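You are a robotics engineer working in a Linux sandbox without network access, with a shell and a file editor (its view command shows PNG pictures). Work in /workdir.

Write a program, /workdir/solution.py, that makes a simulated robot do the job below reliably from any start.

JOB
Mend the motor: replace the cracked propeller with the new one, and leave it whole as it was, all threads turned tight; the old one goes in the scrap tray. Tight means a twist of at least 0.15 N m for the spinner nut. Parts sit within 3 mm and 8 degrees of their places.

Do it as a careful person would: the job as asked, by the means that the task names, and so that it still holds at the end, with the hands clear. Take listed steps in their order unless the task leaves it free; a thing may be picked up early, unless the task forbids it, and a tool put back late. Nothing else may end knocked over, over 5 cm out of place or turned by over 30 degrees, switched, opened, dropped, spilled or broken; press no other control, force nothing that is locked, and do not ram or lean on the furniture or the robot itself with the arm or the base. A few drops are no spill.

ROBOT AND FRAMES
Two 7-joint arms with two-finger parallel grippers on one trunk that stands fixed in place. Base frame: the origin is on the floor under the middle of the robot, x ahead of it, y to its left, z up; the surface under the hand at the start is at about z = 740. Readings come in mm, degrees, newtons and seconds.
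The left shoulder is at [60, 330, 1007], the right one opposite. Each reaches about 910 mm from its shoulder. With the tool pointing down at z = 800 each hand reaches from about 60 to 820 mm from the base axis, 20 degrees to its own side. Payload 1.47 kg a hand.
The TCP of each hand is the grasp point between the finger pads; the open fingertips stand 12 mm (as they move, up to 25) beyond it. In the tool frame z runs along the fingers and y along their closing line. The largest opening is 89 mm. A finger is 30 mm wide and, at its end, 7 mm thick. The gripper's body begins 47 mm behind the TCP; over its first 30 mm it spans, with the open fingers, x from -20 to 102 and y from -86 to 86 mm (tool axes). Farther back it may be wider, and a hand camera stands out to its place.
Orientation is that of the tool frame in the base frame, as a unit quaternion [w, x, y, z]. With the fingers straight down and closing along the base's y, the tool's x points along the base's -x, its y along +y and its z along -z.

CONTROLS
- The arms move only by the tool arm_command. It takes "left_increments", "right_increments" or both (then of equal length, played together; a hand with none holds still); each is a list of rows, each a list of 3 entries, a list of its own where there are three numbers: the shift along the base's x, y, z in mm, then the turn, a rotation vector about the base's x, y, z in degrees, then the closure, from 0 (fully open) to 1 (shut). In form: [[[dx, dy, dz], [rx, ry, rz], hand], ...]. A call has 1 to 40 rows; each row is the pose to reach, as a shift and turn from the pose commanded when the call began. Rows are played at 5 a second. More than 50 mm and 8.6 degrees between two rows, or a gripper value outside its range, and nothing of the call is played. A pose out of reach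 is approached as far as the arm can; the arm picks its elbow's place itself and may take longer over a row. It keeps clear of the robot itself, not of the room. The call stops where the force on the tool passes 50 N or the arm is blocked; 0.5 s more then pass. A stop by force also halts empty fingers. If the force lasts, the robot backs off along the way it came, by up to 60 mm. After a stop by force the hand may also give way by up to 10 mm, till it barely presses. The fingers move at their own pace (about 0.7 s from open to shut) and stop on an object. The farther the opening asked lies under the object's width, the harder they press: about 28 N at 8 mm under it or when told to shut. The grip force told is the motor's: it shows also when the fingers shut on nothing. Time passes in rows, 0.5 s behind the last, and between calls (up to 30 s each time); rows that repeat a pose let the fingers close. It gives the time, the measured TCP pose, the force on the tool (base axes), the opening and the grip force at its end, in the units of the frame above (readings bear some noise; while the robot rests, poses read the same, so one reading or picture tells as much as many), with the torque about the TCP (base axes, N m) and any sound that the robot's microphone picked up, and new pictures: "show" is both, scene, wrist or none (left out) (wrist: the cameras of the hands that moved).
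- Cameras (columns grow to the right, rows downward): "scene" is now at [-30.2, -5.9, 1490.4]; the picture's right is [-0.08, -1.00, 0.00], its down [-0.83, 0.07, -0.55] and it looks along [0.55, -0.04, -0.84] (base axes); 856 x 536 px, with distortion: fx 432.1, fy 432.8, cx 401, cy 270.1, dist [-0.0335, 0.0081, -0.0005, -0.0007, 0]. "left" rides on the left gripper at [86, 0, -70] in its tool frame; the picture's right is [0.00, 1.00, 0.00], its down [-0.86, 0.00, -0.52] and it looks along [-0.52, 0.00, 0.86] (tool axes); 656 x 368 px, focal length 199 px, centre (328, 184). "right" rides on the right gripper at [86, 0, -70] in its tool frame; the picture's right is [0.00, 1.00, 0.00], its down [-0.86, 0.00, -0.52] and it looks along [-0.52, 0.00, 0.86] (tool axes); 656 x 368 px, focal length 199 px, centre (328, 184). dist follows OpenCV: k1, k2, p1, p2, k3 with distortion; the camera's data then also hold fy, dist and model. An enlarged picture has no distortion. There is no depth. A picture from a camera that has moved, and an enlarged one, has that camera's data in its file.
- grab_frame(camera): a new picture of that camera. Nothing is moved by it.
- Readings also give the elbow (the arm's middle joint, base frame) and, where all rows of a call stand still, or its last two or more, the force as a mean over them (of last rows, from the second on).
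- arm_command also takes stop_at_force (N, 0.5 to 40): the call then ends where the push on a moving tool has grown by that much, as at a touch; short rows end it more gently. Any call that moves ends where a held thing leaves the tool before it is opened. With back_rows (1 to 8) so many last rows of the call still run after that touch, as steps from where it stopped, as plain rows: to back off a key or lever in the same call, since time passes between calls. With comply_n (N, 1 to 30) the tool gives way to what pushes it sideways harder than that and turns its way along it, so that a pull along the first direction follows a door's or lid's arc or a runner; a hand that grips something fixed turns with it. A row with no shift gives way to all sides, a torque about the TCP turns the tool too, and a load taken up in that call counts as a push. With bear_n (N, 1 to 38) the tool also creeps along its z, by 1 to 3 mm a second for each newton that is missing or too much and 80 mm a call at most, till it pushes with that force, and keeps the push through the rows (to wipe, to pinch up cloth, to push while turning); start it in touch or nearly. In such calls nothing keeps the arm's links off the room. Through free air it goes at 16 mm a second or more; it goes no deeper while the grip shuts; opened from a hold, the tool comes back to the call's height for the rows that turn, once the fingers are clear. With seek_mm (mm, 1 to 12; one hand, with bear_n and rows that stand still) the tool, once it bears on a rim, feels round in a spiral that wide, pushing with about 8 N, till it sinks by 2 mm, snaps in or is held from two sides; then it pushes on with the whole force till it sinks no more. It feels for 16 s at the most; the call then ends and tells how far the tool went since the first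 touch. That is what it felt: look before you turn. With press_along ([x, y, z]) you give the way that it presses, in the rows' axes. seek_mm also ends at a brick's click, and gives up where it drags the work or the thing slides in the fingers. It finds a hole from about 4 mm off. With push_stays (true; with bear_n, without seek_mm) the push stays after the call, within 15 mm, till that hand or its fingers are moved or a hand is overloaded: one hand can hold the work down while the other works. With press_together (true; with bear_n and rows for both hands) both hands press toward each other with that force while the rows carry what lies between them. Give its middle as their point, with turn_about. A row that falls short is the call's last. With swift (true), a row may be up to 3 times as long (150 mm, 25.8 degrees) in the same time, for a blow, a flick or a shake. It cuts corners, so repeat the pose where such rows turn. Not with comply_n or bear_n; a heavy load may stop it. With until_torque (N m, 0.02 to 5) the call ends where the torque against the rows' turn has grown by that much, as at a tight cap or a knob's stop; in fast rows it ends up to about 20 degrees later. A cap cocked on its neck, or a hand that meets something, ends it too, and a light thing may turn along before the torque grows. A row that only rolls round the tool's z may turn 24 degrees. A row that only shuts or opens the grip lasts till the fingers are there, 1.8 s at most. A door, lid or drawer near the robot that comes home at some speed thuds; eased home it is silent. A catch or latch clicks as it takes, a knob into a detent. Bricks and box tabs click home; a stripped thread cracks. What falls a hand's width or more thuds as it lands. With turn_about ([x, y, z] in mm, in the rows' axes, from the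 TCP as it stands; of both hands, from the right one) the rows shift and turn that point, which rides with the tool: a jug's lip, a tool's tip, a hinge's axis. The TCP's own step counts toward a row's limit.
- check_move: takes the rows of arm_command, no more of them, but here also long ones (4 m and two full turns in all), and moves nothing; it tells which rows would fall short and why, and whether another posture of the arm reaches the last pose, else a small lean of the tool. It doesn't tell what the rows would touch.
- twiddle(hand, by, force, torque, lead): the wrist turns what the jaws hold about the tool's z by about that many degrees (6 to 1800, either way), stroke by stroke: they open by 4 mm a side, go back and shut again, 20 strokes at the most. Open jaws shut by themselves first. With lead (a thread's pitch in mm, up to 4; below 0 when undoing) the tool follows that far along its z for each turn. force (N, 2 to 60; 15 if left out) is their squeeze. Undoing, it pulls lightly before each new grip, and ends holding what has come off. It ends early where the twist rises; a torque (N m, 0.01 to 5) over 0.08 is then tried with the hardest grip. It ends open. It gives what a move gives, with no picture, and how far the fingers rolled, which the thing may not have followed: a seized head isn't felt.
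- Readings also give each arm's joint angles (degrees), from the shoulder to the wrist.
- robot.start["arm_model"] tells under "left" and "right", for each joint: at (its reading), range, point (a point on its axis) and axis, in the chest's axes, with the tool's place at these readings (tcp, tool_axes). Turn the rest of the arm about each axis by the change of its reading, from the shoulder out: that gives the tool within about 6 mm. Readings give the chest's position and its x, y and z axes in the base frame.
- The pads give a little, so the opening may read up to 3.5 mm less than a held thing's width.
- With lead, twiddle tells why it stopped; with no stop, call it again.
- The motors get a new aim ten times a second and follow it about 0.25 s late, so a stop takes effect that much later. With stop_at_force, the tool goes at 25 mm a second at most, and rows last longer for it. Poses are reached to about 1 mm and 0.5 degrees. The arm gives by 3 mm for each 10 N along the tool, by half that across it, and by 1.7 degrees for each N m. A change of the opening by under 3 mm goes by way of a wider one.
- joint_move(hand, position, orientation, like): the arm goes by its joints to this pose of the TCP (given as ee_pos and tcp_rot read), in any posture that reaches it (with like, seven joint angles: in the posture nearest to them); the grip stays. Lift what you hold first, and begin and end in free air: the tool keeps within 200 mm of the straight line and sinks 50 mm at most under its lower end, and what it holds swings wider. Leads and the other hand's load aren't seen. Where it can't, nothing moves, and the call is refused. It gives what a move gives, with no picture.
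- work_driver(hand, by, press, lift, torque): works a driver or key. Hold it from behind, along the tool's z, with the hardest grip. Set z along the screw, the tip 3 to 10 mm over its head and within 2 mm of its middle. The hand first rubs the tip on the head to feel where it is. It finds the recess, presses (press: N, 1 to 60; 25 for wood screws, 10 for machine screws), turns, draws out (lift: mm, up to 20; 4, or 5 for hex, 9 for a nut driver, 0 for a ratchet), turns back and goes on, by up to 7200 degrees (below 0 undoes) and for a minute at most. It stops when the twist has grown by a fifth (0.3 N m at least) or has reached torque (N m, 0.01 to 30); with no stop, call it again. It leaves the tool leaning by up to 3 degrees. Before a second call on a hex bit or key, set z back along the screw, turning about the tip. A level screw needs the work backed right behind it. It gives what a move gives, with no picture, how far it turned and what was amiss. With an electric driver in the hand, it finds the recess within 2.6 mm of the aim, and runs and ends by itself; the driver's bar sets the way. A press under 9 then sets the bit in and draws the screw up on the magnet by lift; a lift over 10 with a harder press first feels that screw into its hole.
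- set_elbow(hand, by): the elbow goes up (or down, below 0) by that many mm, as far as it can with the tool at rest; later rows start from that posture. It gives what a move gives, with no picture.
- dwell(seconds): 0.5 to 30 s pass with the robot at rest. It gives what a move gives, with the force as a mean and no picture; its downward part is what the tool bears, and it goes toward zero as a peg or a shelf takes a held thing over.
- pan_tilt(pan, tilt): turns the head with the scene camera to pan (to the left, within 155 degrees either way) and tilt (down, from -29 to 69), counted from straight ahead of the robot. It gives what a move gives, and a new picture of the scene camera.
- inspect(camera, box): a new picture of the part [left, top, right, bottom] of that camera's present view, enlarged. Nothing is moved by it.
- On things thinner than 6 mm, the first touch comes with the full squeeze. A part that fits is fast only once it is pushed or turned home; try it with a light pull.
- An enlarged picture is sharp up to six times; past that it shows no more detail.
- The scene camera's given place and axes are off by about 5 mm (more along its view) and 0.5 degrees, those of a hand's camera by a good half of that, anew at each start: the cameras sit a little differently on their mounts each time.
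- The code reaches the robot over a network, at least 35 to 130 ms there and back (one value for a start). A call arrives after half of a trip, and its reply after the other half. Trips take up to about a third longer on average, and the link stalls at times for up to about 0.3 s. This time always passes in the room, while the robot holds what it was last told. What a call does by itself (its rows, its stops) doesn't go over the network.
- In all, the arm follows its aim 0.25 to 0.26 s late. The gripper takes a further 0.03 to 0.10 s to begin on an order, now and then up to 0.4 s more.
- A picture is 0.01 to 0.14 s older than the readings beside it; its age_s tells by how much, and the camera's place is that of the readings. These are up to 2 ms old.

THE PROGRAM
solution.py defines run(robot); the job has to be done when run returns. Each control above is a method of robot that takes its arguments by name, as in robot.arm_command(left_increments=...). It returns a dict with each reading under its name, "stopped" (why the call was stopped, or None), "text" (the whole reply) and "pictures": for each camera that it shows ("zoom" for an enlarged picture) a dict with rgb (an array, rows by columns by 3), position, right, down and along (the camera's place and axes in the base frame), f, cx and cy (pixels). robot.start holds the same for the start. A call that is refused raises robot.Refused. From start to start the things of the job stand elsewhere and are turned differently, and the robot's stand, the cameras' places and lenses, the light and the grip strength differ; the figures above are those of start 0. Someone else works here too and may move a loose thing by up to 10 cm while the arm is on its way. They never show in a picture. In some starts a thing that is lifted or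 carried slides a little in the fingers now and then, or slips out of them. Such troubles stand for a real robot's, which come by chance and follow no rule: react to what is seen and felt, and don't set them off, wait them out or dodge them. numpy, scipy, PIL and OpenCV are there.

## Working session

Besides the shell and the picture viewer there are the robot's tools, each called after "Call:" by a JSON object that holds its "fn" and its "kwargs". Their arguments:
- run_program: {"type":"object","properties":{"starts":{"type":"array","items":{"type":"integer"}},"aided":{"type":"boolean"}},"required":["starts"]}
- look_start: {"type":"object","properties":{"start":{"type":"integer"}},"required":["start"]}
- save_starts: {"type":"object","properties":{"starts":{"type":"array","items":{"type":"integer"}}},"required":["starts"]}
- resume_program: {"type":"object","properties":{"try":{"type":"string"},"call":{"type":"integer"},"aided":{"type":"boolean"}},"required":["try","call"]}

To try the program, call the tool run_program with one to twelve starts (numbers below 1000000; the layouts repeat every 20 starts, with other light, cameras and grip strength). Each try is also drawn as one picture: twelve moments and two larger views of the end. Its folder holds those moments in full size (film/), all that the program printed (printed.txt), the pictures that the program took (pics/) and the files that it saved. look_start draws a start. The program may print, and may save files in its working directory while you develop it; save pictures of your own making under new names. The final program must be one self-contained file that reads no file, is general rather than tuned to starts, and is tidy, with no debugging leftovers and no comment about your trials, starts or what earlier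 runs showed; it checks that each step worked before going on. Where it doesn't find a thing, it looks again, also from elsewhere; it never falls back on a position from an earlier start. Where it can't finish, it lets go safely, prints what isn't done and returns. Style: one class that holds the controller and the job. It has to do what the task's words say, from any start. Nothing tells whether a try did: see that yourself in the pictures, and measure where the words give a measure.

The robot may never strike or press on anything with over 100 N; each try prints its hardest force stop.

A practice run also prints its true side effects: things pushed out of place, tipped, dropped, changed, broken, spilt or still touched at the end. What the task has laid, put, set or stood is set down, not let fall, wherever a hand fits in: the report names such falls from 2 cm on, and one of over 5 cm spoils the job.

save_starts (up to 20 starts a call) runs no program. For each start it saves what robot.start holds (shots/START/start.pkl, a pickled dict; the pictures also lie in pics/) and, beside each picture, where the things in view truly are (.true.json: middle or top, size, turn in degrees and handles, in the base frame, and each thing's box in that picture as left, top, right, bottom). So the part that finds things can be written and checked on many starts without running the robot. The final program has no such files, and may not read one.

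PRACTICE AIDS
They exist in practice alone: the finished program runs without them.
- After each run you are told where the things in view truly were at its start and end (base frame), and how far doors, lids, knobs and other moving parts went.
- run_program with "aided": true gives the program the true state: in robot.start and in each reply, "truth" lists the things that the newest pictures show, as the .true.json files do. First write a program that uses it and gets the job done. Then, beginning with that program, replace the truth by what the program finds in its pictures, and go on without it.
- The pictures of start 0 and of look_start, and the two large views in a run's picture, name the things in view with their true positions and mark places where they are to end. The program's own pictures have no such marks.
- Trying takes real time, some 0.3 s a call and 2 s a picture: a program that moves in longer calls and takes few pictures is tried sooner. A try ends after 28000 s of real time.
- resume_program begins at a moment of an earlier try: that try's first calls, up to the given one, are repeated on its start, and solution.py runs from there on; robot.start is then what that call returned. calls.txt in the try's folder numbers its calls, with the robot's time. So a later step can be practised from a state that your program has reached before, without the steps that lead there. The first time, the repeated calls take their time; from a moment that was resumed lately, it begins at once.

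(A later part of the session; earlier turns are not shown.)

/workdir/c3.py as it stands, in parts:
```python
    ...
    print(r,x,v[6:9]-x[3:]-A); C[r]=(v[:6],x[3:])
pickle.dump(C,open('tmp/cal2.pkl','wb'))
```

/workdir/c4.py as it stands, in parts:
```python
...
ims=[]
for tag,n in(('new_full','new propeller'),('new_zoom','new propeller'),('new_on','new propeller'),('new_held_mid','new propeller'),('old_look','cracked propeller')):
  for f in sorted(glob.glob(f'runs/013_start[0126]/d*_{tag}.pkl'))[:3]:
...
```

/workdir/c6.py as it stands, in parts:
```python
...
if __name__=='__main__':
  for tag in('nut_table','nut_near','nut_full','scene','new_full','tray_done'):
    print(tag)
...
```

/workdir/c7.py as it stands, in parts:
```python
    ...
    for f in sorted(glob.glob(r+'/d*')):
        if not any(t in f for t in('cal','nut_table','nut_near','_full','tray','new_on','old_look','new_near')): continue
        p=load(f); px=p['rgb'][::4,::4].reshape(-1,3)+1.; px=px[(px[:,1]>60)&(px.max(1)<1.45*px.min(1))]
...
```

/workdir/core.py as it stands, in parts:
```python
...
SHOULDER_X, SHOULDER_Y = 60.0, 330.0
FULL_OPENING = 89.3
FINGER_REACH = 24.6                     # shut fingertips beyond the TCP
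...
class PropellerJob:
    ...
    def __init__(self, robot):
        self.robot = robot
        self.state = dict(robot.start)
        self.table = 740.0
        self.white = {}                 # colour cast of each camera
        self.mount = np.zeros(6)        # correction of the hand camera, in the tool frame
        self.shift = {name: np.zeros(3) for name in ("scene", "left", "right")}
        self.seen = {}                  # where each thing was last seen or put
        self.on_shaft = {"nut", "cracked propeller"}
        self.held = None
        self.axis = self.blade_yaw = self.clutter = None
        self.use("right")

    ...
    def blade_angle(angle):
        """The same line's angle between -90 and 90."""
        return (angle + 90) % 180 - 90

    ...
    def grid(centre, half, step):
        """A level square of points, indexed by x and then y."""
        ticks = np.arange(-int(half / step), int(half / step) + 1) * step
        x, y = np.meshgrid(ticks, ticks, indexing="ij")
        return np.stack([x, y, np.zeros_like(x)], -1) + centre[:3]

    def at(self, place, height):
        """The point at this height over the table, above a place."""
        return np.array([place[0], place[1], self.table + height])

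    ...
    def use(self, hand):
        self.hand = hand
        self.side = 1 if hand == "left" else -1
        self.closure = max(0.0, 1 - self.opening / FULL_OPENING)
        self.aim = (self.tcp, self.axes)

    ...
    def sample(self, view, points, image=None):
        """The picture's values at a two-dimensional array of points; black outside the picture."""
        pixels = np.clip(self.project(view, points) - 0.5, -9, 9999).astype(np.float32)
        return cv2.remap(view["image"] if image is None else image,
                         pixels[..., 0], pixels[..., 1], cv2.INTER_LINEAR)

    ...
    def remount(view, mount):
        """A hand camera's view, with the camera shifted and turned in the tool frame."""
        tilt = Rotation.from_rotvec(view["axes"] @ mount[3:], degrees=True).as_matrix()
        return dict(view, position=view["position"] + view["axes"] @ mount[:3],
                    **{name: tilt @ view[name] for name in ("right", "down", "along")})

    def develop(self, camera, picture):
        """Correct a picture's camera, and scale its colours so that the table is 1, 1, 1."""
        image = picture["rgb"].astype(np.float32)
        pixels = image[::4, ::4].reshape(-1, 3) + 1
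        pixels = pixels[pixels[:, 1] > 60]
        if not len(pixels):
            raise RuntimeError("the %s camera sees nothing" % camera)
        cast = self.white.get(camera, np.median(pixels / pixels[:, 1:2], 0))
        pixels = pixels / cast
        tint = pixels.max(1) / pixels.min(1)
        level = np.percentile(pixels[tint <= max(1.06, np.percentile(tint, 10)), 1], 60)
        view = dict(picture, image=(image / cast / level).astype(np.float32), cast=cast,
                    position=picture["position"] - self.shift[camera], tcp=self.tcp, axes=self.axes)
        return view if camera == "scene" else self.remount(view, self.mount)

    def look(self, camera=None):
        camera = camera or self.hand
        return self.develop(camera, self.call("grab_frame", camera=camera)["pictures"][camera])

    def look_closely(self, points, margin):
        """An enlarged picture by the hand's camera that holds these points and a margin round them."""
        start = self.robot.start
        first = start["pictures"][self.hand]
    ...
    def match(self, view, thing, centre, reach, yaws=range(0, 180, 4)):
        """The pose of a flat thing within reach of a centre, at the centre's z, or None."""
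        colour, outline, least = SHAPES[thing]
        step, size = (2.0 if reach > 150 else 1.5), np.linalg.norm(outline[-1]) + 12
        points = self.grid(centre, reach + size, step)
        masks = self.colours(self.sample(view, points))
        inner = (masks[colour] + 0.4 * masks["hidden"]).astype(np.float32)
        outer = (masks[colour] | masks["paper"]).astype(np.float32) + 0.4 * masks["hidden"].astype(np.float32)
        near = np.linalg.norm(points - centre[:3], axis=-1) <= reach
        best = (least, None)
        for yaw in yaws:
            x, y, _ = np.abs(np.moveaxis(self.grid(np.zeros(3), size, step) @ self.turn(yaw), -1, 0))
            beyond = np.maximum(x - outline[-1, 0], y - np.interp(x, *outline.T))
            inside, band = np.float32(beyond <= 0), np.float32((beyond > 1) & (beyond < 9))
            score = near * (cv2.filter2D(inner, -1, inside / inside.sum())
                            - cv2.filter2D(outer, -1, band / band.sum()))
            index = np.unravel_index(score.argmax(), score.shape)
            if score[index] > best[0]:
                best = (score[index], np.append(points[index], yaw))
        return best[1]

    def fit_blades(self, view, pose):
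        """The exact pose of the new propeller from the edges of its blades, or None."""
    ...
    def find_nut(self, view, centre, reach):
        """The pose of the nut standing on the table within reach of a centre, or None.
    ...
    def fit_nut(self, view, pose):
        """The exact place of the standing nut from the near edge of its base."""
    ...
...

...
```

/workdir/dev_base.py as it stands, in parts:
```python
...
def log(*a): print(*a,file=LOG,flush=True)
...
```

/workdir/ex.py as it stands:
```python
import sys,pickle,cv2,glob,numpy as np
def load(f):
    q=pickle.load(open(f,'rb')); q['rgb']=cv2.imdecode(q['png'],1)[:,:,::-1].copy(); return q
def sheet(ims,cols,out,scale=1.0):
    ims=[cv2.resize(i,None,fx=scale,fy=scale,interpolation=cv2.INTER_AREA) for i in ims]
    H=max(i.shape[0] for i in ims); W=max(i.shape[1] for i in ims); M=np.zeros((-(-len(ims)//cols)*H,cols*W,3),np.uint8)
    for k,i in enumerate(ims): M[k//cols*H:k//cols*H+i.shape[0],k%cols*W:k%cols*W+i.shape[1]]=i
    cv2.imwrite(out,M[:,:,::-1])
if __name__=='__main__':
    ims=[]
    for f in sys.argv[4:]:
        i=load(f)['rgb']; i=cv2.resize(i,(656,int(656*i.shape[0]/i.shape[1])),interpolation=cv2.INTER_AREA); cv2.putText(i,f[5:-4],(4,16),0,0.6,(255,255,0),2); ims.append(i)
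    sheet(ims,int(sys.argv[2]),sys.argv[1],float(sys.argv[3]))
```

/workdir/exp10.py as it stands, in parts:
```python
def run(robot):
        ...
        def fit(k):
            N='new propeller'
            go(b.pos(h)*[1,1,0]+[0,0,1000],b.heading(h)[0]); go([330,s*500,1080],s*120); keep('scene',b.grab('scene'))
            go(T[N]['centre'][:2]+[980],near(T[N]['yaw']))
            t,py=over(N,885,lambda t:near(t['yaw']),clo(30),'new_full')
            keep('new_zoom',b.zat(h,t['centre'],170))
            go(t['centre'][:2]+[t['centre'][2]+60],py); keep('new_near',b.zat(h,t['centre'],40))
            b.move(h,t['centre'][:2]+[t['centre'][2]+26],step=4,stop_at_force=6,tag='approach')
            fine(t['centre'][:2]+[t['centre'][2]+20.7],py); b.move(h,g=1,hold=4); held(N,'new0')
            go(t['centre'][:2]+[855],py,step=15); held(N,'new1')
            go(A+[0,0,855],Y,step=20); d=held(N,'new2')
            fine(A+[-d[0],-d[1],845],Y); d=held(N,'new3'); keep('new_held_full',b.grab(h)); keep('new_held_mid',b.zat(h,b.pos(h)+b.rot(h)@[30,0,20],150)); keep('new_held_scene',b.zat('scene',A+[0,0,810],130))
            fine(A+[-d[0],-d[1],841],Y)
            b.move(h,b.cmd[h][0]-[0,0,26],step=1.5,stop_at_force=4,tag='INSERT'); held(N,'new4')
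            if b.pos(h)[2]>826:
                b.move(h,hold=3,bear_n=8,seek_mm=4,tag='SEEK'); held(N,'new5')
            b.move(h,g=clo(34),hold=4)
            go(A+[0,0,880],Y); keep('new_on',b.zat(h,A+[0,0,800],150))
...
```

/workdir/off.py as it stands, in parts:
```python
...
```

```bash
        labels, count = ndimage.label(
            (cv2.filter2D(np.float32(blue), -1, ring / ring.sum()) > 0.9)
            & (cv2.filter2D(np.float32(~blue & (image[..., 0] > 0.55)), -1, core / core.sum()) > 0.75))
        expected = SCREWS @ self.turn(plate[3]).T + plate[:3]
        found = []
        for label in range(1, count + 1):
            head = points[labels == label].mean(0)
            window = np.linalg.norm(points - head, axis=-1) < 10
            spots, red = points[window], image[window, 0]
            for _ in range(2):
                away = np.linalg.norm(spots - head, axis=-1)
                dark, bright = np.median(red[(away > 6) & (away < 7.5)]), np.median(red[away < 4])
                weights = np.clip(2.5 * (red - dark) / (bright - dark) - 0.5, 0, 1) * (away < 6)
                head = weights @ spots / weights.sum()
            misses = np.linalg.norm(expected - head, axis=1)
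            if misses.min() < 20:
                found.append((misses.argmin(), self.project(view, head)))
        return found

    def find(self, view, thing, centre, reach):
        """The pose of a thing on the table within reach of a centre, or None."""
        if thing == "nut":
            return self.find_nut(view, centre, reach)
        height = {"stand": PLATE_TOP, "tray": TRAY_RIM}.get(thing, HUB_HALF_HEIGHT)
        return self.match(view, thing, self.at(centre, height), reach)

    def search_table(self, things):
        """Look for things all over the table, turning the head if need be; gives the last view."""
        missing = list(things)
        for pan in (None, 0, 25, -25):
            if pan is not None:
                self.call("pan_tilt", pan=pan, tilt=55)
            view = self.look("scene")
            for thing in list(missing):
                pose = self.find(view, thing, [480, 0], 400)
                if pose is not None:
                    self.seen[thing] = pose
                    missing.remove(thing)
            if not missing:
                return view
        raise RuntimeError("not found: " + ", ".join(missing))

    def sight(self, thing, opening):
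        """Bring the hand over a thing on the table, wherever it lies by now; gives its pose and the grip's yaw."""
        misses = 0
        for _ in range(7):
            guess = self.seen[thing]
            yaw = self.grip_yaw(thing, guess)
            self.travel(guess, TRAVEL if misses else LOOK, yaw, FULL_OPENING if misses else opening)
            pose = self.find(self.look(), thing, guess, 170 if misses else 130)
            if pose is None:
                misses += 1
                if misses > 1:
                    self.park()
                    self.search_table([thing])
                continue
            self.seen[thing] = pose
            if not misses and np.linalg.norm(pose[:2] - guess[:2]) < 25:
                if thing == "nut":
                    return pose, yaw
                swing = self.blade_angle(pose[3] - yaw)
                if abs(swing) < 10:
                    return pose, yaw + swing
            misses = 0
        raise RuntimeError("the %s is not found" % thing)

    def see_new_propeller(self, centre, yaw, spread):
        """The exact pose of the new propeller, which is expected near this centre and yaw, or None."""
        view = self.look_closely(centre + np.outer([-88, 88], self.rays(yaw)), 25)
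        pose = self.match(view, "new propeller", centre, 12, yaw + np.arange(-spread, spread + 1, 2))
        return None if pose is None else self.fit_blades(view, pose)

    # ------------------------------------------------------------------ room on the table

    def map_clutter(self, view):
        """Note every point that is not free table within the stand's surroundings."""
        points = self.grid(self.at(self.seen["stand"], 0), 400, 2)
        image = self.sample(view, points)
        bare = self.colours(image)["table"] & (image[..., 0] < 1.12 * image[..., 2])
        labels, _ = ndimage.label(ndimage.binary_opening(ndimage.median_filter(bare, 3), iterations=2))
        around = labels[np.linalg.norm(points - points[200, 200], axis=-1) < 160]
        self.clutter = points[labels != np.bincount(around[around > 0], minlength=1).argmax()][::3, :2]

    def clearance(self, points):
        """How far points lie from the clutter, the blades on the shaft and the loose things."""
        taken = [self.clutter, self.axis[:2] + np.outer(np.arange(-88, 89, 8), self.rays(self.blade_yaw)[:2])]
        return cKDTree(np.vstack(taken)).query(points[..., :2])[0]

    def grip_yaw(self, thing, pose):
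        if thing != "nut":
            return self.yaw_along(pose, pose[3])
        finger = np.array([[x, y, 0] for x in (-15, 0, 15) for y in (-45, -28, 28, 45)])
        yaws = [self.yaw_along(pose, line) for line in range(0, 180, 15)]
        return max(yaws, key=lambda yaw: min(self.clearance(finger @ self.turn(yaw).T + pose[:3]).min(), 20)
                   - abs(self.side * yaw - 90) / 50)

    def free_spot(self, thing):
        """A place near the motor with room for a thing and the fingers; a propeller lies as on the shaft."""
        spots = self.grid(self.axis, 260, 10).reshape(-1, 3)
        body = np.outer([0] if thing == "nut" else np.arange(-80, 81, 20), self.rays(self.blade_yaw))
        room = self.clearance(spots[:, None] + body).min(1)
        reach = np.linalg.norm(spots[:, :2] - [SHOULDER_X, self.side * SHOULDER_Y], axis=1)
        merit = (np.minimum(room, 65) - 0.08 * np.linalg.norm(spots - self.axis, axis=1)
                 - 0.3 * np.maximum(spots[:, 0] - self.axis[0], 0) - np.maximum(np.abs(reach - 480) - 170, 0))
        return spots[merit.argmax()]

    def set_aside(self):
        """Set what is held down on a free spot of the table."""
        thing = self.held
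        rest = NUT_GRIP if thing == "nut" else HUB_HALF_HEIGHT + HUB_GRIP
        for _ in range(4):
            spot = self.free_spot(thing)
            self.carry(spot, self.yaw_along(spot, self.blade_yaw))
            self.move(self.at(spot, rest + 20), step=15)
            self.lower(rest - 10, force=3)
            if self.tcp[2] < self.table + rest + 6:
                self.seen[thing] = np.append(self.tcp, self.yaw)
                self.release()
                self.rise(LOOK)
                return
            self.clutter = np.vstack([self.clutter, spot[:2]])
        raise RuntimeError("no free spot for the %s" % thing)

    # ------------------------------------------------------------------ the steps

    def survey(self):
        """Clear the view, find the things and choose the hand that reaches them best."""
        for hand in ("left", "right"):
            self.use(hand)
            self.park()
        middle = self.sample(self.look("scene"), self.grid(self.at([450, 0], 0), 180, 4))
        self.white["scene"] = self.look("scene")["cast"] * np.median(middle.reshape(-1, 3), 0)
        self.map_clutter(self.search_table(["stand", "tray", "new propeller"]))
        places = np.array([pose[:2] for pose in self.seen.values()])
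        left, right = (np.linalg.norm(places - [SHOULDER_X, y], axis=1).max() for y in (SHOULDER_Y, -SHOULDER_Y))
        self.use("left" if left < right else "right")

    def locate_motor(self):
        """Find the shaft, and with it the hand camera's true place, from the plate's screws."""
        self.mount, self.shift[self.hand] = np.zeros(6), np.zeros(3)
        self.travel(self.seen["stand"], TRAVEL, self.side * 90, FULL_OPENING)
        first = self.look()
        self.white[self.hand] = first["cast"]
        plate = self.find(first, "stand", self.seen["stand"], 60)
        if plate is None:
            raise RuntimeError("the hand's camera does not see the stand")
        lens, ahead = first["axes"].T @ (first["position"] - first["tcp"]), first["axes"].T @ first["along"]
        views = []
        for yaw, pitch, distance, aside in STAND_VIEWS:
            axes = self.turn(self.side * yaw) @ Rotation.from_euler("y", pitch, degrees=True).as_matrix() @ DOWN
            sight = Rotation.from_euler("y", aside, degrees=True).apply(ahead)
            place = plate[:3] - axes @ (distance * sight + lens)
            place[2] = max(place[2], self.table + 135)
            self.move(place, self.side * yaw, pitch, hold=3)
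            views.append(self.look_closely(SCREWS @ self.turn(plate[3]).T + plate[:3], 30))
        self.move(self.at(plate, TRAVEL), self.yaw, hold=0)
        sightings = [(view, *screw) for view in views for screw in self.find_screws(view, plate)]
        if len(sightings) < 12:
            raise RuntimeError("too few of the stand's screws are seen")

        def misfit(trial):
            screws = SCREWS @ self.turn(trial[9]).T + trial[6:9]
            return np.concatenate([(self.project(self.remount(view, trial[:6]), screws[number]) - pixel)
                                   * 2500 / view["f"] for view, number, pixel in sightings]
                                  + [trial[:3] / 4, trial[3:6] / 0.4])

        fit = least_squares(misfit, np.append(np.zeros(6), plate), loss="soft_l1")
        if np.median(np.abs(fit.fun)) > 3:
            raise RuntimeError("the views of the stand do not agree")
        self.mount, plate = fit.x[:6], fit.x[6:]
        ends = [plate[:3] + way * SHAFT_OFFSET * self.rays(plate[3]) for way in (1, -1)]
        bell = BELL_RADIUS * self.rays(np.arange(0, 360, 5)[None]) + (BELL_TOP - PLATE_TOP) * UP
        shaft = max(ends, key=lambda end: sum(
            self.colours(self.sample(self.remount(view, self.mount), end + bell))["red"].sum() for view in views))
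        # The camera rides on the tool, so what its given places do not turn with the tool is an error of theirs.
        rows = [np.c_[view["axes"], np.eye(3)] for view in views] + [np.c_[np.zeros((3, 3)), np.eye(3) / 4]]
        gaps = [view["position"] - view["tcp"] for view in views] + [np.zeros(3)]
        self.shift[self.hand] = np.linalg.lstsq(np.vstack(rows), np.concatenate(gaps), rcond=None)[0][3:]
        self.axis, self.blade_yaw = shaft - self.shift[self.hand], plate[3]
        self.table = self.axis[2] - PLATE_TOP
        table = self.feel_top() - NUT_SEAT - NUT_HEIGHT
        if abs(table - self.table) > 2.5:
            raise RuntimeError("the nut is not felt where it is seen")
        self.table = table
        error = (self.seen["stand"][:3] - plate[:3]) * [1, 1, 0]
        self.shift["scene"] += error
        self.clutter -= error[:2]
        for pose in self.seen.values():
            pose[:3] -= error

    def unscrew_nut(self):
        """Turn the nut off its thread; ends holding it."""
        yaw = 30 if self.hand == "left" else -200
        height = self.feel_top() - self.table - NUT_HEIGHT + NUT_GRIP
        self.travel(self.axis, LOOK, yaw, NUT_WIDTH + 16)
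        if self.lower(height + 3, force=5, step=4):
            raise RuntimeError("something is in the fingers' way at the nut")
        for _ in range(6):
            self.settle(self.at(self.axis, min(height, THREAD_START + NUT_GRIP)), yaw)
            self.twiddle(-900, force=25, torque=0.5)
            if self.grips("nut"):
                self.held = "nut"
                return
            height = self.tcp[2] - self.table
        raise RuntimeError("the nut does not come off")

    def pick_from_table(self, thing):
        """Pick a thing up from where it lies, with a last look from close by."""
        nut = thing == "nut"
        opening, height = (NUT_WIDTH + 18, NUT_GRIP) if nut else (HUB_WIDTH + 11, HUB_HALF_HEIGHT + HUB_GRIP)
        for _ in range(4):
            pose, yaw = self.sight(thing, opening)
            self.move(self.at(pose, LOOK - 15), yaw, hold=0)
            if self.lower(height + 50, force=5, step=5):
                raise RuntimeError("something is in the way above the %s" % thing)
            self.move(hold=2)
            if nut:
                view = self.look_closely(pose[:3], 45)
                pose = self.find_nut(view, pose, 15)
                pose = None if pose is None else self.fit_nut(view, pose)
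            elif thing == "new propeller":
                pose = self.see_new_propeller(pose[:3], yaw, 8)
            else:
                pose = self.find(self.look(), thing, pose, 15)
            if pose is not None:
                self.seen[thing] = pose
                if self.grasp(thing, pose, height, yaw if nut else yaw + self.blade_angle(pose[3] - yaw)):
                    return
        raise RuntimeError("the %s could not be picked up" % thing)

    def remove_nut(self):
        if "nut" in self.on_shaft:
            self.unscrew_nut()
            self.set_aside()
            self.on_shaft.discard("nut")

    def scrap_old_propeller(self):
        thing = "cracked propeller"
        yaw = self.yaw_along(self.axis, self.blade_yaw)
        self.travel(self.axis, LOOK, yaw, HUB_WIDTH + 14)
        view = self.look()
        pose = self.match(view, thing, self.at(self.axis, HUB_SEAT), 5)
        if pose is None and thing in self.seen:
            self.pick_from_table(thing)
        elif pose is None or not self.grasp(thing, self.axis, HUB_SEAT + HUB_GRIP, yaw + self.blade_angle(pose[3] - yaw)):
            raise RuntimeError("the cracked propeller is not on the shaft")
        tray = self.seen["tray"]
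        for _ in range(4):
            self.carry(tray, self.yaw_along(tray, tray[3]))
            pose = self.find(self.look(), "tray", tray, 130)
            if pose is None:
                self.set_aside()
                self.park()
                self.search_table(["tray"])
                raise RuntimeError("the tray was not where it had been")
            there = np.linalg.norm(pose[:2] - tray[:2]) < 10 and abs(self.blade_angle(pose[3] - tray[3])) < 9
            tray = self.seen["tray"] = pose
            if there:
                break
        rest = TRAY_FLOOR + HUB_HALF_HEIGHT + HUB_GRIP
        self.move(self.at(self.aim[0], TRAY_RIM + rest + 5), step=18, hold=1)
        self.lower(rest - 10, force=3)
        if self.tcp[2] > self.table + rest + 8:
            raise RuntimeError("the cracked propeller does not reach the tray's floor")
        self.seen[thing] = np.append(self.tcp, self.yaw)
        self.release()
        self.rise(LOOK)

    def thread_new_propeller(self):
        """Take the new propeller from the table and slide it down the shaft."""
        thing = "new propeller"
        self.pick_from_table(thing)
        here = self.yaw
        yaw = min((self.blade_yaw % 180 + 180 * k for k in range(-2, 2)),
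                  key=lambda yaw: abs(yaw - here) + 999 * (abs(self.wrist_angle(self.axis, yaw)) > 145))
        self.carry(self.axis, yaw)
        hover = self.at(self.axis, SHAFT_TOP + HUB_HALF_HEIGHT + 5)
        for _ in range(3):
            for _ in range(5):
                pose = self.see_new_propeller(self.tcp - HUB_GRIP * UP, self.yaw, 16)
                if pose is None:
                    raise RuntimeError("the new propeller sits askew in the fingers")
                miss, twist = hover - pose[:3], self.blade_angle(self.blade_yaw - pose[3])
                if np.linalg.norm(miss[:2]) < 0.5 and abs(miss[2]) < 2.5 and abs(twist) < 1.5:
                    break
                self.settle(self.tcp + miss, self.yaw + twist)
            else:
                pose[:3] += miss
            home = HUB_SEAT + self.tcp[2] - pose[2]
            self.lower(home - 4)
            if self.tcp[2] > self.table + home + 1.2:
                self.move(bear_n=9, seek_mm=4)
            if self.tcp[2] < self.table + home + 8:
                self.release()
                return
            self.rise(CARRY - 5, step=8)
        raise RuntimeError("the new propeller does not go on the shaft")

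    def new_propeller_error(self):
        """How far the new propeller on the shaft stands above its seat and is turned, or None if it is not there."""
        yaw = self.yaw_along(self.axis, self.blade_yaw)
        self.travel(self.axis, LOOK, yaw, HUB_WIDTH + 14)
        seat = self.at(self.axis, HUB_SEAT)
        view = self.look()
        pose = self.match(view, "new propeller", seat, 12)
        pose = None if pose is None else self.fit_blades(view, pose)
        if pose is None or np.linalg.norm(pose[:2] - seat[:2]) > 3:
            return None
        return pose[2] - seat[2], self.blade_angle(pose[3] - self.blade_yaw)

    def fit_new_propeller(self):
        thing = "new propeller"
        if thing not in self.on_shaft or self.new_propeller_error() is None:
            self.on_shaft.add(thing)
            self.thread_new_propeller()
        for _ in range(4):
            error = self.new_propeller_error()
            if error is None:
                raise RuntimeError("the new propeller is not on the shaft")
            lift, twist = error
            if lift < 2 and abs(twist) < 3:
                return
            yaw = self.yaw
            if self.grasp(thing, self.axis, HUB_SEAT + max(lift, 0) + HUB_GRIP, yaw + twist):
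                self.held = None
                self.move(self.aim[0], yaw)
                self.move(bear_n=6)
                self.release()
        raise RuntimeError("the new propeller does not sit straight")

    def refit_nut(self):
        yaw = 200 if self.hand == "left" else -40
        self.pick_from_table("nut")
        offset = (self.axes.T @ (self.seen["nut"][:3] - self.tcp))[0]
        start = THREAD_START + self.tcp[2] - self.table
        self.carry(self.axis, self.yaw)
        self.carry(self.axis, yaw)
        above = self.axis - offset * self.axes[:, 0]
        for _ in range(3):
            self.settle(self.at(above, start + 9), yaw)
            self.lower(start - 6, step=1)
            self.move(bear_n=8, seek_mm=4)
            if self.tcp[2] < self.table + start + 3:
                break
            self.rise(start + 9, step=5)
        else:
            raise RuntimeError("the nut does not go on the shaft")
        self.held = None
        self.on_shaft.add("nut")
        for _ in range(4):
            if self.twiddle(1080, force=20, torque=TIGHT):
                break
            self.settle(self.at(self.axis, max(self.tcp[2] - self.table, NUT_SEAT + NUT_GRIP)), yaw)
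        else:
            raise RuntimeError("the nut does not come tight")
        self.move(opening=NUT_WIDTH + 14, hold=2)
        if self.feel_top() > self.table + NUT_SEAT + NUT_HEIGHT + 0.7:
            raise RuntimeError("the nut is not home")
        error = self.new_propeller_error()
        if error is None or abs(error[1]) > 6:
            raise RuntimeError("the new propeller has turned")

    # ------------------------------------------------------------------ the job

    def clear_hand(self):
        """After a setback: set down what is held, open the fingers and rise."""
        try:
            if self.held:
                self.set_aside()
            self.move(opening=min(FULL_OPENING, max(self.opening + 10, 40)), hold=3)
            self.rise(LOOK)
        except (RuntimeError, self.robot.Refused) as trouble:
            print("While letting go:", trouble)

    def attempt(self, step):
        for _ in range(4):
            try:
                step()
                return True
            except (RuntimeError, self.robot.Refused) as trouble:
                print("Setback:", trouble)
                self.clear_hand()
        return False

    def run(self):
        steps = [("finding the things", self.survey),
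                 ("locating the motor", self.locate_motor),
                 ("taking the nut off", self.remove_nut),
                 ("scrapping the cracked propeller", self.scrap_old_propeller),
                 ("fitting the new propeller", self.fit_new_propeller),
                 ("screwing the nut on tight", self.refit_nut)]
        while steps and self.attempt(steps[0][1]):
            steps.pop(0)
        self.attempt(self.park)
        print("Not done: " + "; ".join(name for name, _ in steps) if steps else "The motor is mended.")


def run(robot):
    PropellerJob(robot).run()
EOF
cat > off.py <<'EOF'
import pickle,json,glob,time,re,numpy as np,cv2,importlib
from ex import load,sheet
np.set_printoptions(suppress=True,linewidth=200,precision=2)
src=open('core.py').read()
src=src.replace("        return best[1]","        self.score=best[0]; return best[1]").replace("best = (least, None)","best = (0.05, None)").replace("        return np.append(points[index], 0) if score[index] >","        self.score=score[index]; self.smap=(score,points)\n        return np.append(points[index], 0) if score[index] >").replace("        return pose if np.median","        self.fit=(np.median(np.abs(fit.fun)),fit.x[4],clear.mean())\n        return pose if np.median")
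exec(src)
class Fake:
    def __init__(s,start): s.start=start
S0=pickle.load(open('shots/0/start.pkl','rb'))
def job(): return PropellerJob(Fake(S0))
def view(j,p,cam):
    if 'tcp' in p:
        j.state[j.hand+'_ee_pos']=p['tcp']; q=Rotation.from_matrix(p['R']).as_quat(); j.state[j.hand+'_tcp_rot']=[q[3],*q[:3]]
    return j.develop(cam,p)
EOF
cat > t1.py <<'EOF'
from off import *
ims=[]
for k in range(20):
    s=pickle.load(open(f'shots/{k}/start.pkl','rb')); p=s['pictures']['scene']
    T={t['name']:t for t in json.load(open(glob.glob(f'shots/{k}/pics/*scene*.true.json')[0]))['things']}
    j=job(); v=j.develop('scene',p)
    j.white['scene']=v['cast']*np.median(j.sample(v,j.grid(j.at([450,0],0),180,4)).reshape(-1,3),0); v=j.develop('scene',p)
    out=[]; t0=time.time()
    for n,tn in(('stand','spinner nut'),('tray','scrap tray'),('new propeller','new propeller')):
        q=j.find(v,n,[480,0],400); sc=j.score; j.seen[n]=q
        # second best
        im=v['image'].copy(); u=j.project(v,q[:3]+np.outer(np.linspace(-1,1,2)*{'stand':50,'tray':100}.get(n,88),j.rays(q[3]))).astype(int)
        cv2.line(im,tuple(map(int,u[0])),tuple(map(int,u[1])),(1,1,1),{'stand':45,'tray':70}.get(n,20)); j.find(dict(v,image=im),n,[480,0],400)
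        out.append('%s %.2f/%.2f %s %d'%(n[:4],sc,j.score,(q[:2]-T[tn]['centre'][:2]).round(),j.blade_angle(q[3]-T[tn]['yaw']-(90 if n=='tray' else 0))))
    print(k,' | '.join(out),'%.1fs'%(time.time()-t0))
    j.map_clutter(v); j.axis=np.array(T['spinner nut']['centre']); j.blade_yaw=90
    places=np.array([pose[:2] for pose in j.seen.values()]); l,r=(np.linalg.norm(places-[60,y],axis=1).max() for y in(330,-330)); j.use('left' if l<r else 'right')
    G=j.grid(j.at(j.seen['stand'],0),400,2); o=np.clip(j.sample(v,G)*150,0,255).astype('u1')
    ij=lambda q:(int((q[1]-G[0,0,1])/2),int((q[0]-G[0,0,0])/2))
    for c in j.clutter: o[ij(c)[::-1]]=(255,0,255)
    cv2.circle(o,ij(j.free_spot('nut')),7,(0,255,0),2); c=j.free_spot('p'); cv2.line(o,ij(c-[0,88,0]),ij(c+[0,88,0]),(255,255,0),2)
    o=o[::-1,::-1][100:360].copy(); cv2.putText(o,'%d %s %d'%(k,j.hand,min(l,r)),(5,20),0,.7,(0,255,255),2); ims.append(o)
sheet(ims,4,'tmp/a.png',1)
EOF
python3 t1.py
```

```text
0 stan 0.62/0.38 [ 9. 14.] -2 | tray 0.72/0.10 [9. 5.] 0 | new  0.67/0.19 [11. 10.] 2 14.1s
1 stan 0.61/0.27 [-15.  10.] -2 | tray 0.96/0.11 [-17.   5.] 0 | new  0.94/0.37 [-10.   1.] 0 17.0s
2 stan 0.65/0.45 [-1. 10.] -2 | tray 0.92/0.14 [1. 1.] 0 | new  0.88/0.34 [5. 3.] -1 17.6s
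3 stan 0.66/0.18 [-9. 10.] -2 | tray 0.81/0.14 [-11.   3.] 0 | new  0.61/0.25 [-6.  4.] -2 17.0s
4 stan 0.63/0.21 [-3. 10.] -2 | tray 0.74/0.09 [-3.  3.] 0 | new  0.74/0.25 [2. 2.] 1 16.3s
5 stan 0.59/0.28 [-9.  4.] 2 | tray 0.87/0.06 [-5. -1.] 0 | new  0.77/0.35 [-4. -6.] -1 17.1s
6 stan 0.60/0.34 [-9. 18.] -2 | tray 0.83/0.09 [-13.   9.] 0 | new  0.67/0.33 [-7. 12.] -2 18.0s
7 stan 0.54/0.23 [-13.  -8.] -2 | tray 0.95/0.12 [ -9. -13.] 0 | new  0.62/0.44 [ -5. -17.] 2 18.3s
8 stan 0.61/0.40 [-5.  8.] -2 | tray 0.89/0.14 [ 1. -1.] 0 | new  0.68/0.36 [1. 1.] 3 18.6s
9 stan 0.63/0.32 [-3.  8.] -2 | tray 0.70/0.12 [-5. -3.] 0 | new  0.73/0.16 [ 0. -3.] 1 19.4s
10 stan 0.51/0.21 [-5. 10.] -2 | tray 0.86/0.09 [-7.  1.] 0 | new  0.75/0.36 [3. 2.] 1 18.0s
11 stan 0.61/0.41 [-17.   6.] -2 | tray 0.93/0.12 [-17.   3.] 0 | new  0.84/0.25 [-17.  -6.] -1 17.9s
12 stan 0.58/0.23 [-9. 16.] 2 | tray 0.89/0.09 [-1.  9.] 0 | new  0.86/0.37 [-2.  4.] 2 18.1s
13 stan 0.55/0.28 [-21.  16.] 2 | tray 0.95/0.11 [-13.  11.] 0 | new  0.78/0.39 [-12.   7.] -1 16.3s
14 stan 0.61/0.32 [-7.  4.] 2 | tray 0.88/0.09 [-11.  -5.] 0 | new  0.83/0.35 [-5. -6.] 0 15.6s
15 stan 0.59/0.29 [-11.  16.] -2 | tray 0.81/0.11 [-9.  9.] 0 | new  0.81/0.35 [-5.  5.] 0 15.1s
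16 stan 0.61/0.52 [ 1. 12.] 2 | tray 0.90/0.16 [-1.  1.] 1 | new  0.80/0.60 [4. 1.] 1 16.3s
17 stan 0.65/0.27 [-3. 18.] -2 | tray 0.84/0.14 [-5.  9.] 0 | new  0.70/0.31 [0. 8.] -2 18.6s
18 stan 0.60/0.16 [1. 8.] 2 | tray 0.83/0.09 [ 5. -3.] 0 | new  0.82/0.31 [ 7. -3.] 2 19.9s
19 stan 0.72/0.45 [5. 2.] -2 | tray 0.89/0.17 [ 3. -7.] 0 | new  0.91/0.24 [10. -6.] -1 20.0s
```

View /workdir/tmp/a.png

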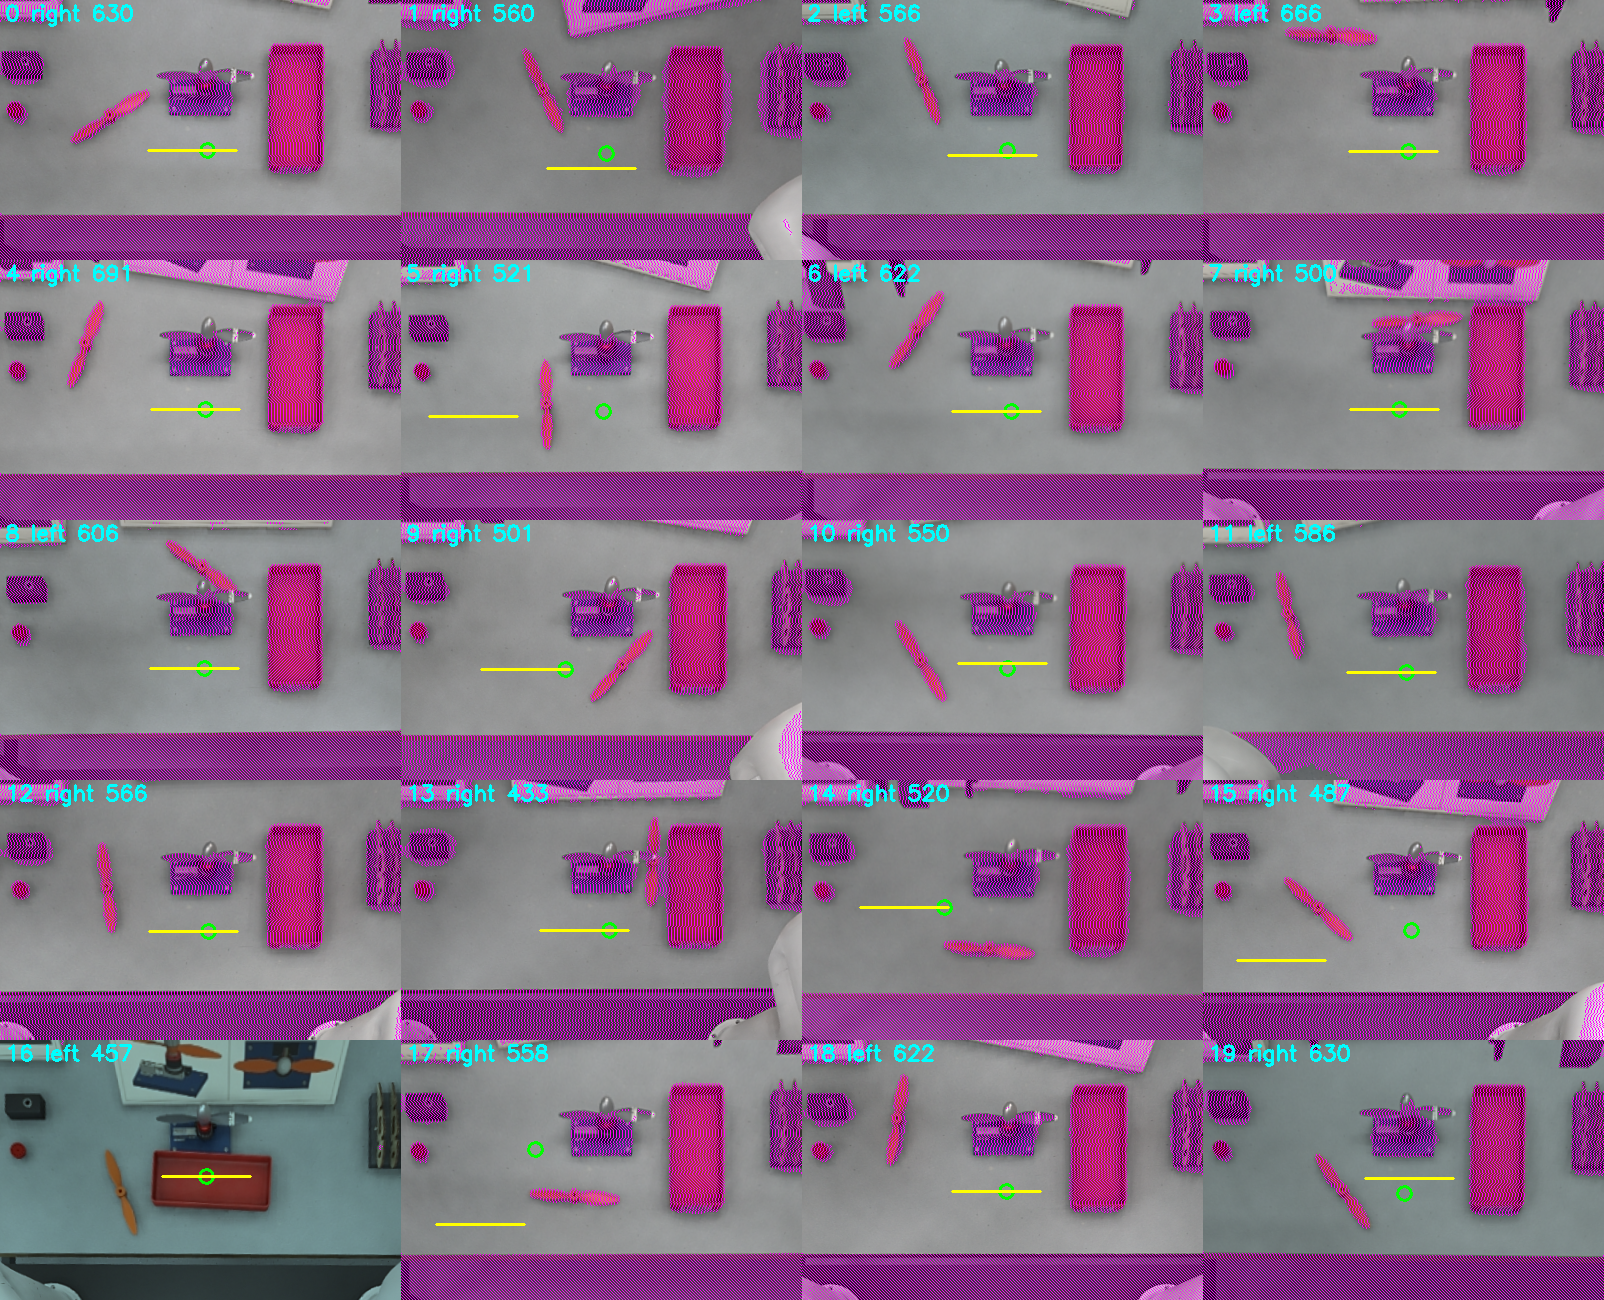

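```bash
cd /workdir && python3 - <<'EOF'
s=open('core.py').read()
a=s.index('    def develop('); b=s.index('    def look(self')
s=s[:a]+'''    def develop(self, camera, picture):
        """Correct a picture's camera, and scale its colours so that the table is 1, 1, 1."""
        view = dict(picture, position=picture["position"] - self.shift[camera], tcp=self.tcp, axes=self.axes)
        if camera != "scene":
            view = self.remount(view, self.mount)
        image = picture["rgb"].astype(np.float32)
        middle = self.at(TABLE_MIDDLE if camera == "scene" else self.tcp, 0)
        pixels = self.sample(view, self.grid(middle, 300, 4), cv2.blur(image, (3, 3))).reshape(-1, 3)
        pixels = pixels[pixels.min(1) > 60]
        if len(pixels) < 20:
            raise RuntimeError("the %s camera does not see the table" % camera)
        tints = np.log(pixels / pixels[:, 1:2])
        if camera not in self.cast:
            counts, reds, blues = np.histogram2d(tints[:, 0], tints[:, 2], bins=200, range=[[-0.5, 0.5]] * 2)
            red, blue = np.unravel_index(ndimage.gaussian_filter(counts, 2).argmax(), counts.shape)
            self.cast[camera] = np.array([reds[red:red + 2].mean(), 0, blues[blue:blue + 2].mean()])
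        strangeness = np.abs(tints - self.cast[camera]).max(1)
        level = np.percentile(pixels[strangeness <= max(0.03, np.percentile(strangeness, 5)), 1], 60)
        view["image"] = (image / np.exp(self.cast[camera]) / level).astype(np.float32)
        return view

'''+s[b:]
s=s.replace("self.white = {}                 # colour","self.cast = {}                  # colour")
s=s.replace('''        middle = self.sample(self.look("scene"), self.grid(self.at([450, 0], 0), 180, 4))
        self.white["scene"] = self.look("scene")["cast"] * np.median(middle.reshape(-1, 3), 0)
''','').replace('''        self.white[self.hand] = first["cast"]
''','')
s=s.replace("FULL_OPENING = 89.3","TABLE_MIDDLE = (460.0, 0.0)             # of the part that is searched\nFULL_OPENING = 89.3").replace("thing, [480, 0], 400)","thing, TABLE_MIDDLE, 420)")
s=s.replace("(2.0 if reach > 150 else 1.5)","max(1.5, reach / 150)")
open('core.py','w').write(s)
t=open('t1.py').read()
t=t.replace("    j.white['scene']=v['cast']*np.median(j.sample(v,j.grid(j.at([450,0],0),180,4)).reshape(-1,3),0); v=j.develop('scene',p)\n","")
open('t1.py','w').write(t)
EOF
python3 t1.py
cat > t2.py <<'EOF'
from off import *
CAL=pickle.load(open('tmp/cal2.pkl','rb'))
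import sys
res={}
for r in sorted(CAL):
    j=job(); F=sorted(glob.glob(r+'/d*.pkl')); p=load(F[2]); j.use(p['hand']); j.mount=CAL[r][0]; j.shift[j.hand]=CAL[r][1]; view(j,load(F[12]) if 0 else p,j.hand)
    for f in F:
        tag=f.split('/')[-1][5:-4]
        if tag not in('nut_table','nut_near','nut_full','scene','new_full','tray','tray_done','old_look','new_held_full','new_held_mid','new_on','end'): continue
        p=load(f); T=p['truth']; v=view(j,p,'scene' if tag=='scene' else j.hand); out=res.setdefault(tag,[])
        def err(q,t): return 'None' if q is None else str((q[:3]-t['centre']).round(1))+' %.1f'%j.blade_angle(q[3]-t['yaw'])
        if tag in('nut_table','nut_near','nut_full','scene','tray_done') and T.get('spinner nut',{'centre':[0,0,900]})['centre'][2]<770:
            C=np.array(T['spinner nut']['centre']); q=j.find_nut(v,C,420 if tag=='scene' else 170); s,X=j.smap; near=np.linalg.norm((X-C)[...,:2],axis=-1)<28
            i=np.unravel_index(np.where(near,-9,s).argmax(),s.shape)
            out.append('nut %.2f/%.2f %s %s'%(s[near].max(),s[i],(X[i]-C)[:2].round(),(p['R'].T@(j.fit_nut(v,q)[:3]-C))[:2].round(1) if tag in('nut_near',) else ''))
        if tag in('new_full','new_held_full','new_held_mid','new_on','end'):
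            t=T['new propeller']; C=np.array(t['centre']); q=j.match(v,'new propeller',C+[3,2,1.5],130 if tag=='new_full' else 12); sc=j.score; q=j.fit_blades(v,q)
            out.append('%.2f %s %s'%(sc,err(q,t),np.array(j.fit)))
        if tag=='old_look':
            t=T['cracked propeller']; q=j.match(v,'cracked propeller',np.array(t['centre']),5); sc=j.score
            out.append('%.2f %s'%(sc,err(q,t)))
        if tag=='tray':
            t=T['scrap tray']; q=j.find(v,'tray',np.array(t['centre']),130); sc=j.score
            out.append('%.2f %s'%(sc,err(q,t)))
        if tag=='tray_done':
            t=T['cracked propeller']; q=j.find(v,'cracked propeller',np.array(t['centre']),170); sc=j.score
            res.setdefault('old in tray',[]).append('%.2f %s'%(sc,err(q,t)))
        if tag=='scene' and T['cracked propeller']['centre'][2]<770:
            t=T['cracked propeller']; q=j.find(v,'cracked propeller',[460,0],420); sc=j.score
            res.setdefault('old scene',[]).append('%.2f %s'%(sc,err(q,t)))
for k,v in res.items(): print(k); print('   '+' | '.join(v))
EOF
python3 t2.py
```

```text
0 stan 0.63/0.21 [10. 15.] -2 | tray 0.76/0.10 [13.  3.] 0 | new  0.65/0.19 [10. 13.] 2 10.9s
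1 stan 0.60/0.23 [-17.  11.] -2 | tray 0.89/0.09 [-16.   5.] 0 | new  0.78/0.35 [-9.  1.] 0 10.6s
2 stan 0.61/0.16 [-1. 11.] -2 | tray 0.85/0.09 [-3. -1.] 0 | new  0.80/0.21 [4. 3.] -1 10.5s
3 stan 0.66/0.18 [-8. 12.] -2 | tray 0.80/0.14 [-8.  0.] 0 | new  0.55/0.22 [-4. -1.] 2 10.5s
4 stan 0.62/0.21 [-3. 11.] -2 | tray 0.86/0.07 [-2.  2.] 0 | new  0.74/0.26 [1. 2.] 1 10.8s
5 stan 0.59/0.16 [-9.  4.] -2 | tray 0.93/0.06 [-3. -2.] 0 | new  0.81/0.32 [-3. -7.] -1 10.8s
6 stan 0.59/0.23 [-8. 18.] -2 | tray 0.80/0.09 [-10.   9.] 0 | new  0.68/0.28 [-5. 11.] -2 10.9s
7 stan 0.53/0.16 [-15.  -9.] -2 | tray 0.89/0.05 [ -6. -13.] 0 | new  0.57/0.43 [ -6. -16.] -2 10.7s
8 stan 0.59/0.18 [-6.  7.] -2 | tray 0.84/0.09 [-0. -2.] 0 | new  0.66/0.22 [2. 2.] 3 10.8s
9 stan 0.64/0.33 [-3.  8.] -2 | tray 0.72/0.12 [-2. -1.] 0 | new  0.73/0.16 [ 1. -3.] 1 10.6s
10 stan 0.50/0.16 [-7.  9.] -2 | tray 0.81/0.08 [-4.  0.] 0 | new  0.66/0.33 [2. 2.] 1 10.7s
11 stan 0.59/0.15 [-19.   5.] -2 | tray 0.92/0.09 [-13.   2.] 0 | new  0.78/0.23 [-15.  -6.] -1 10.7s
12 stan 0.58/0.23 [-10.  17.] 2 | tray 0.84/0.08 [-1. 10.] 0 | new  0.79/0.34 [2. 5.] 2 10.5s
13 stan 0.55/0.23 [-20.  17.] 2 | tray 0.90/0.10 [-12.  10.] 0 | new  0.73/0.37 [-11.   6.] -1 10.6s
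14 stan 0.59/0.28 [-8.  3.] -2 | tray 0.86/0.06 [-8. -6.] 0 | new  0.67/0.33 [-6. -8.] 0 10.4s
15 stan 0.58/0.28 [-12.  16.] -2 | tray 0.86/0.10 [-9. 10.] 0 | new  0.80/0.34 [-5.  6.] 0 10.0s
16 stan 0.44/0.15 [-4. 10.] -2 | tray 0.72/0.09 [-0.  4.] 1 | new  0.77/0.41 [8. 3.] 1 10.1s
17 stan 0.64/0.21 [-3. 17.] -2 | tray 0.78/0.08 [-5.  6.] 0 | new  0.69/0.28 [1. 9.] -2 9.5s
18 stan 0.60/0.16 [-2.  7.] 2 | tray 0.87/0.08 [ 4. -2.] 0 | new  0.80/0.29 [ 4. -2.] 2 9.7s
19 stan 0.65/0.25 [6. 2.] -2 | tray 0.83/0.09 [  4. -10.] 0 | new  0.77/0.21 [ 8. -6.] -1 9.6sTraceback (most recent call last):
  File "/workdir/t2.py", line 15, in <module>
    out.append('nut %.2f/%.2f %s %s'%(s[near].max(),s[i],(X[i]-C)[:2].round(),(p['R'].T@(j.fit_nut(v,q)[:3]-C))[:2].round(1) if tag in('nut_near',) else ''))
                                                                                         ~~~~~~~~~^^^^^
  File "<string>", line 454, in fit_nut
  File "<string>", line 105, in at
TypeError: 'NoneType' object is not subscriptable
```

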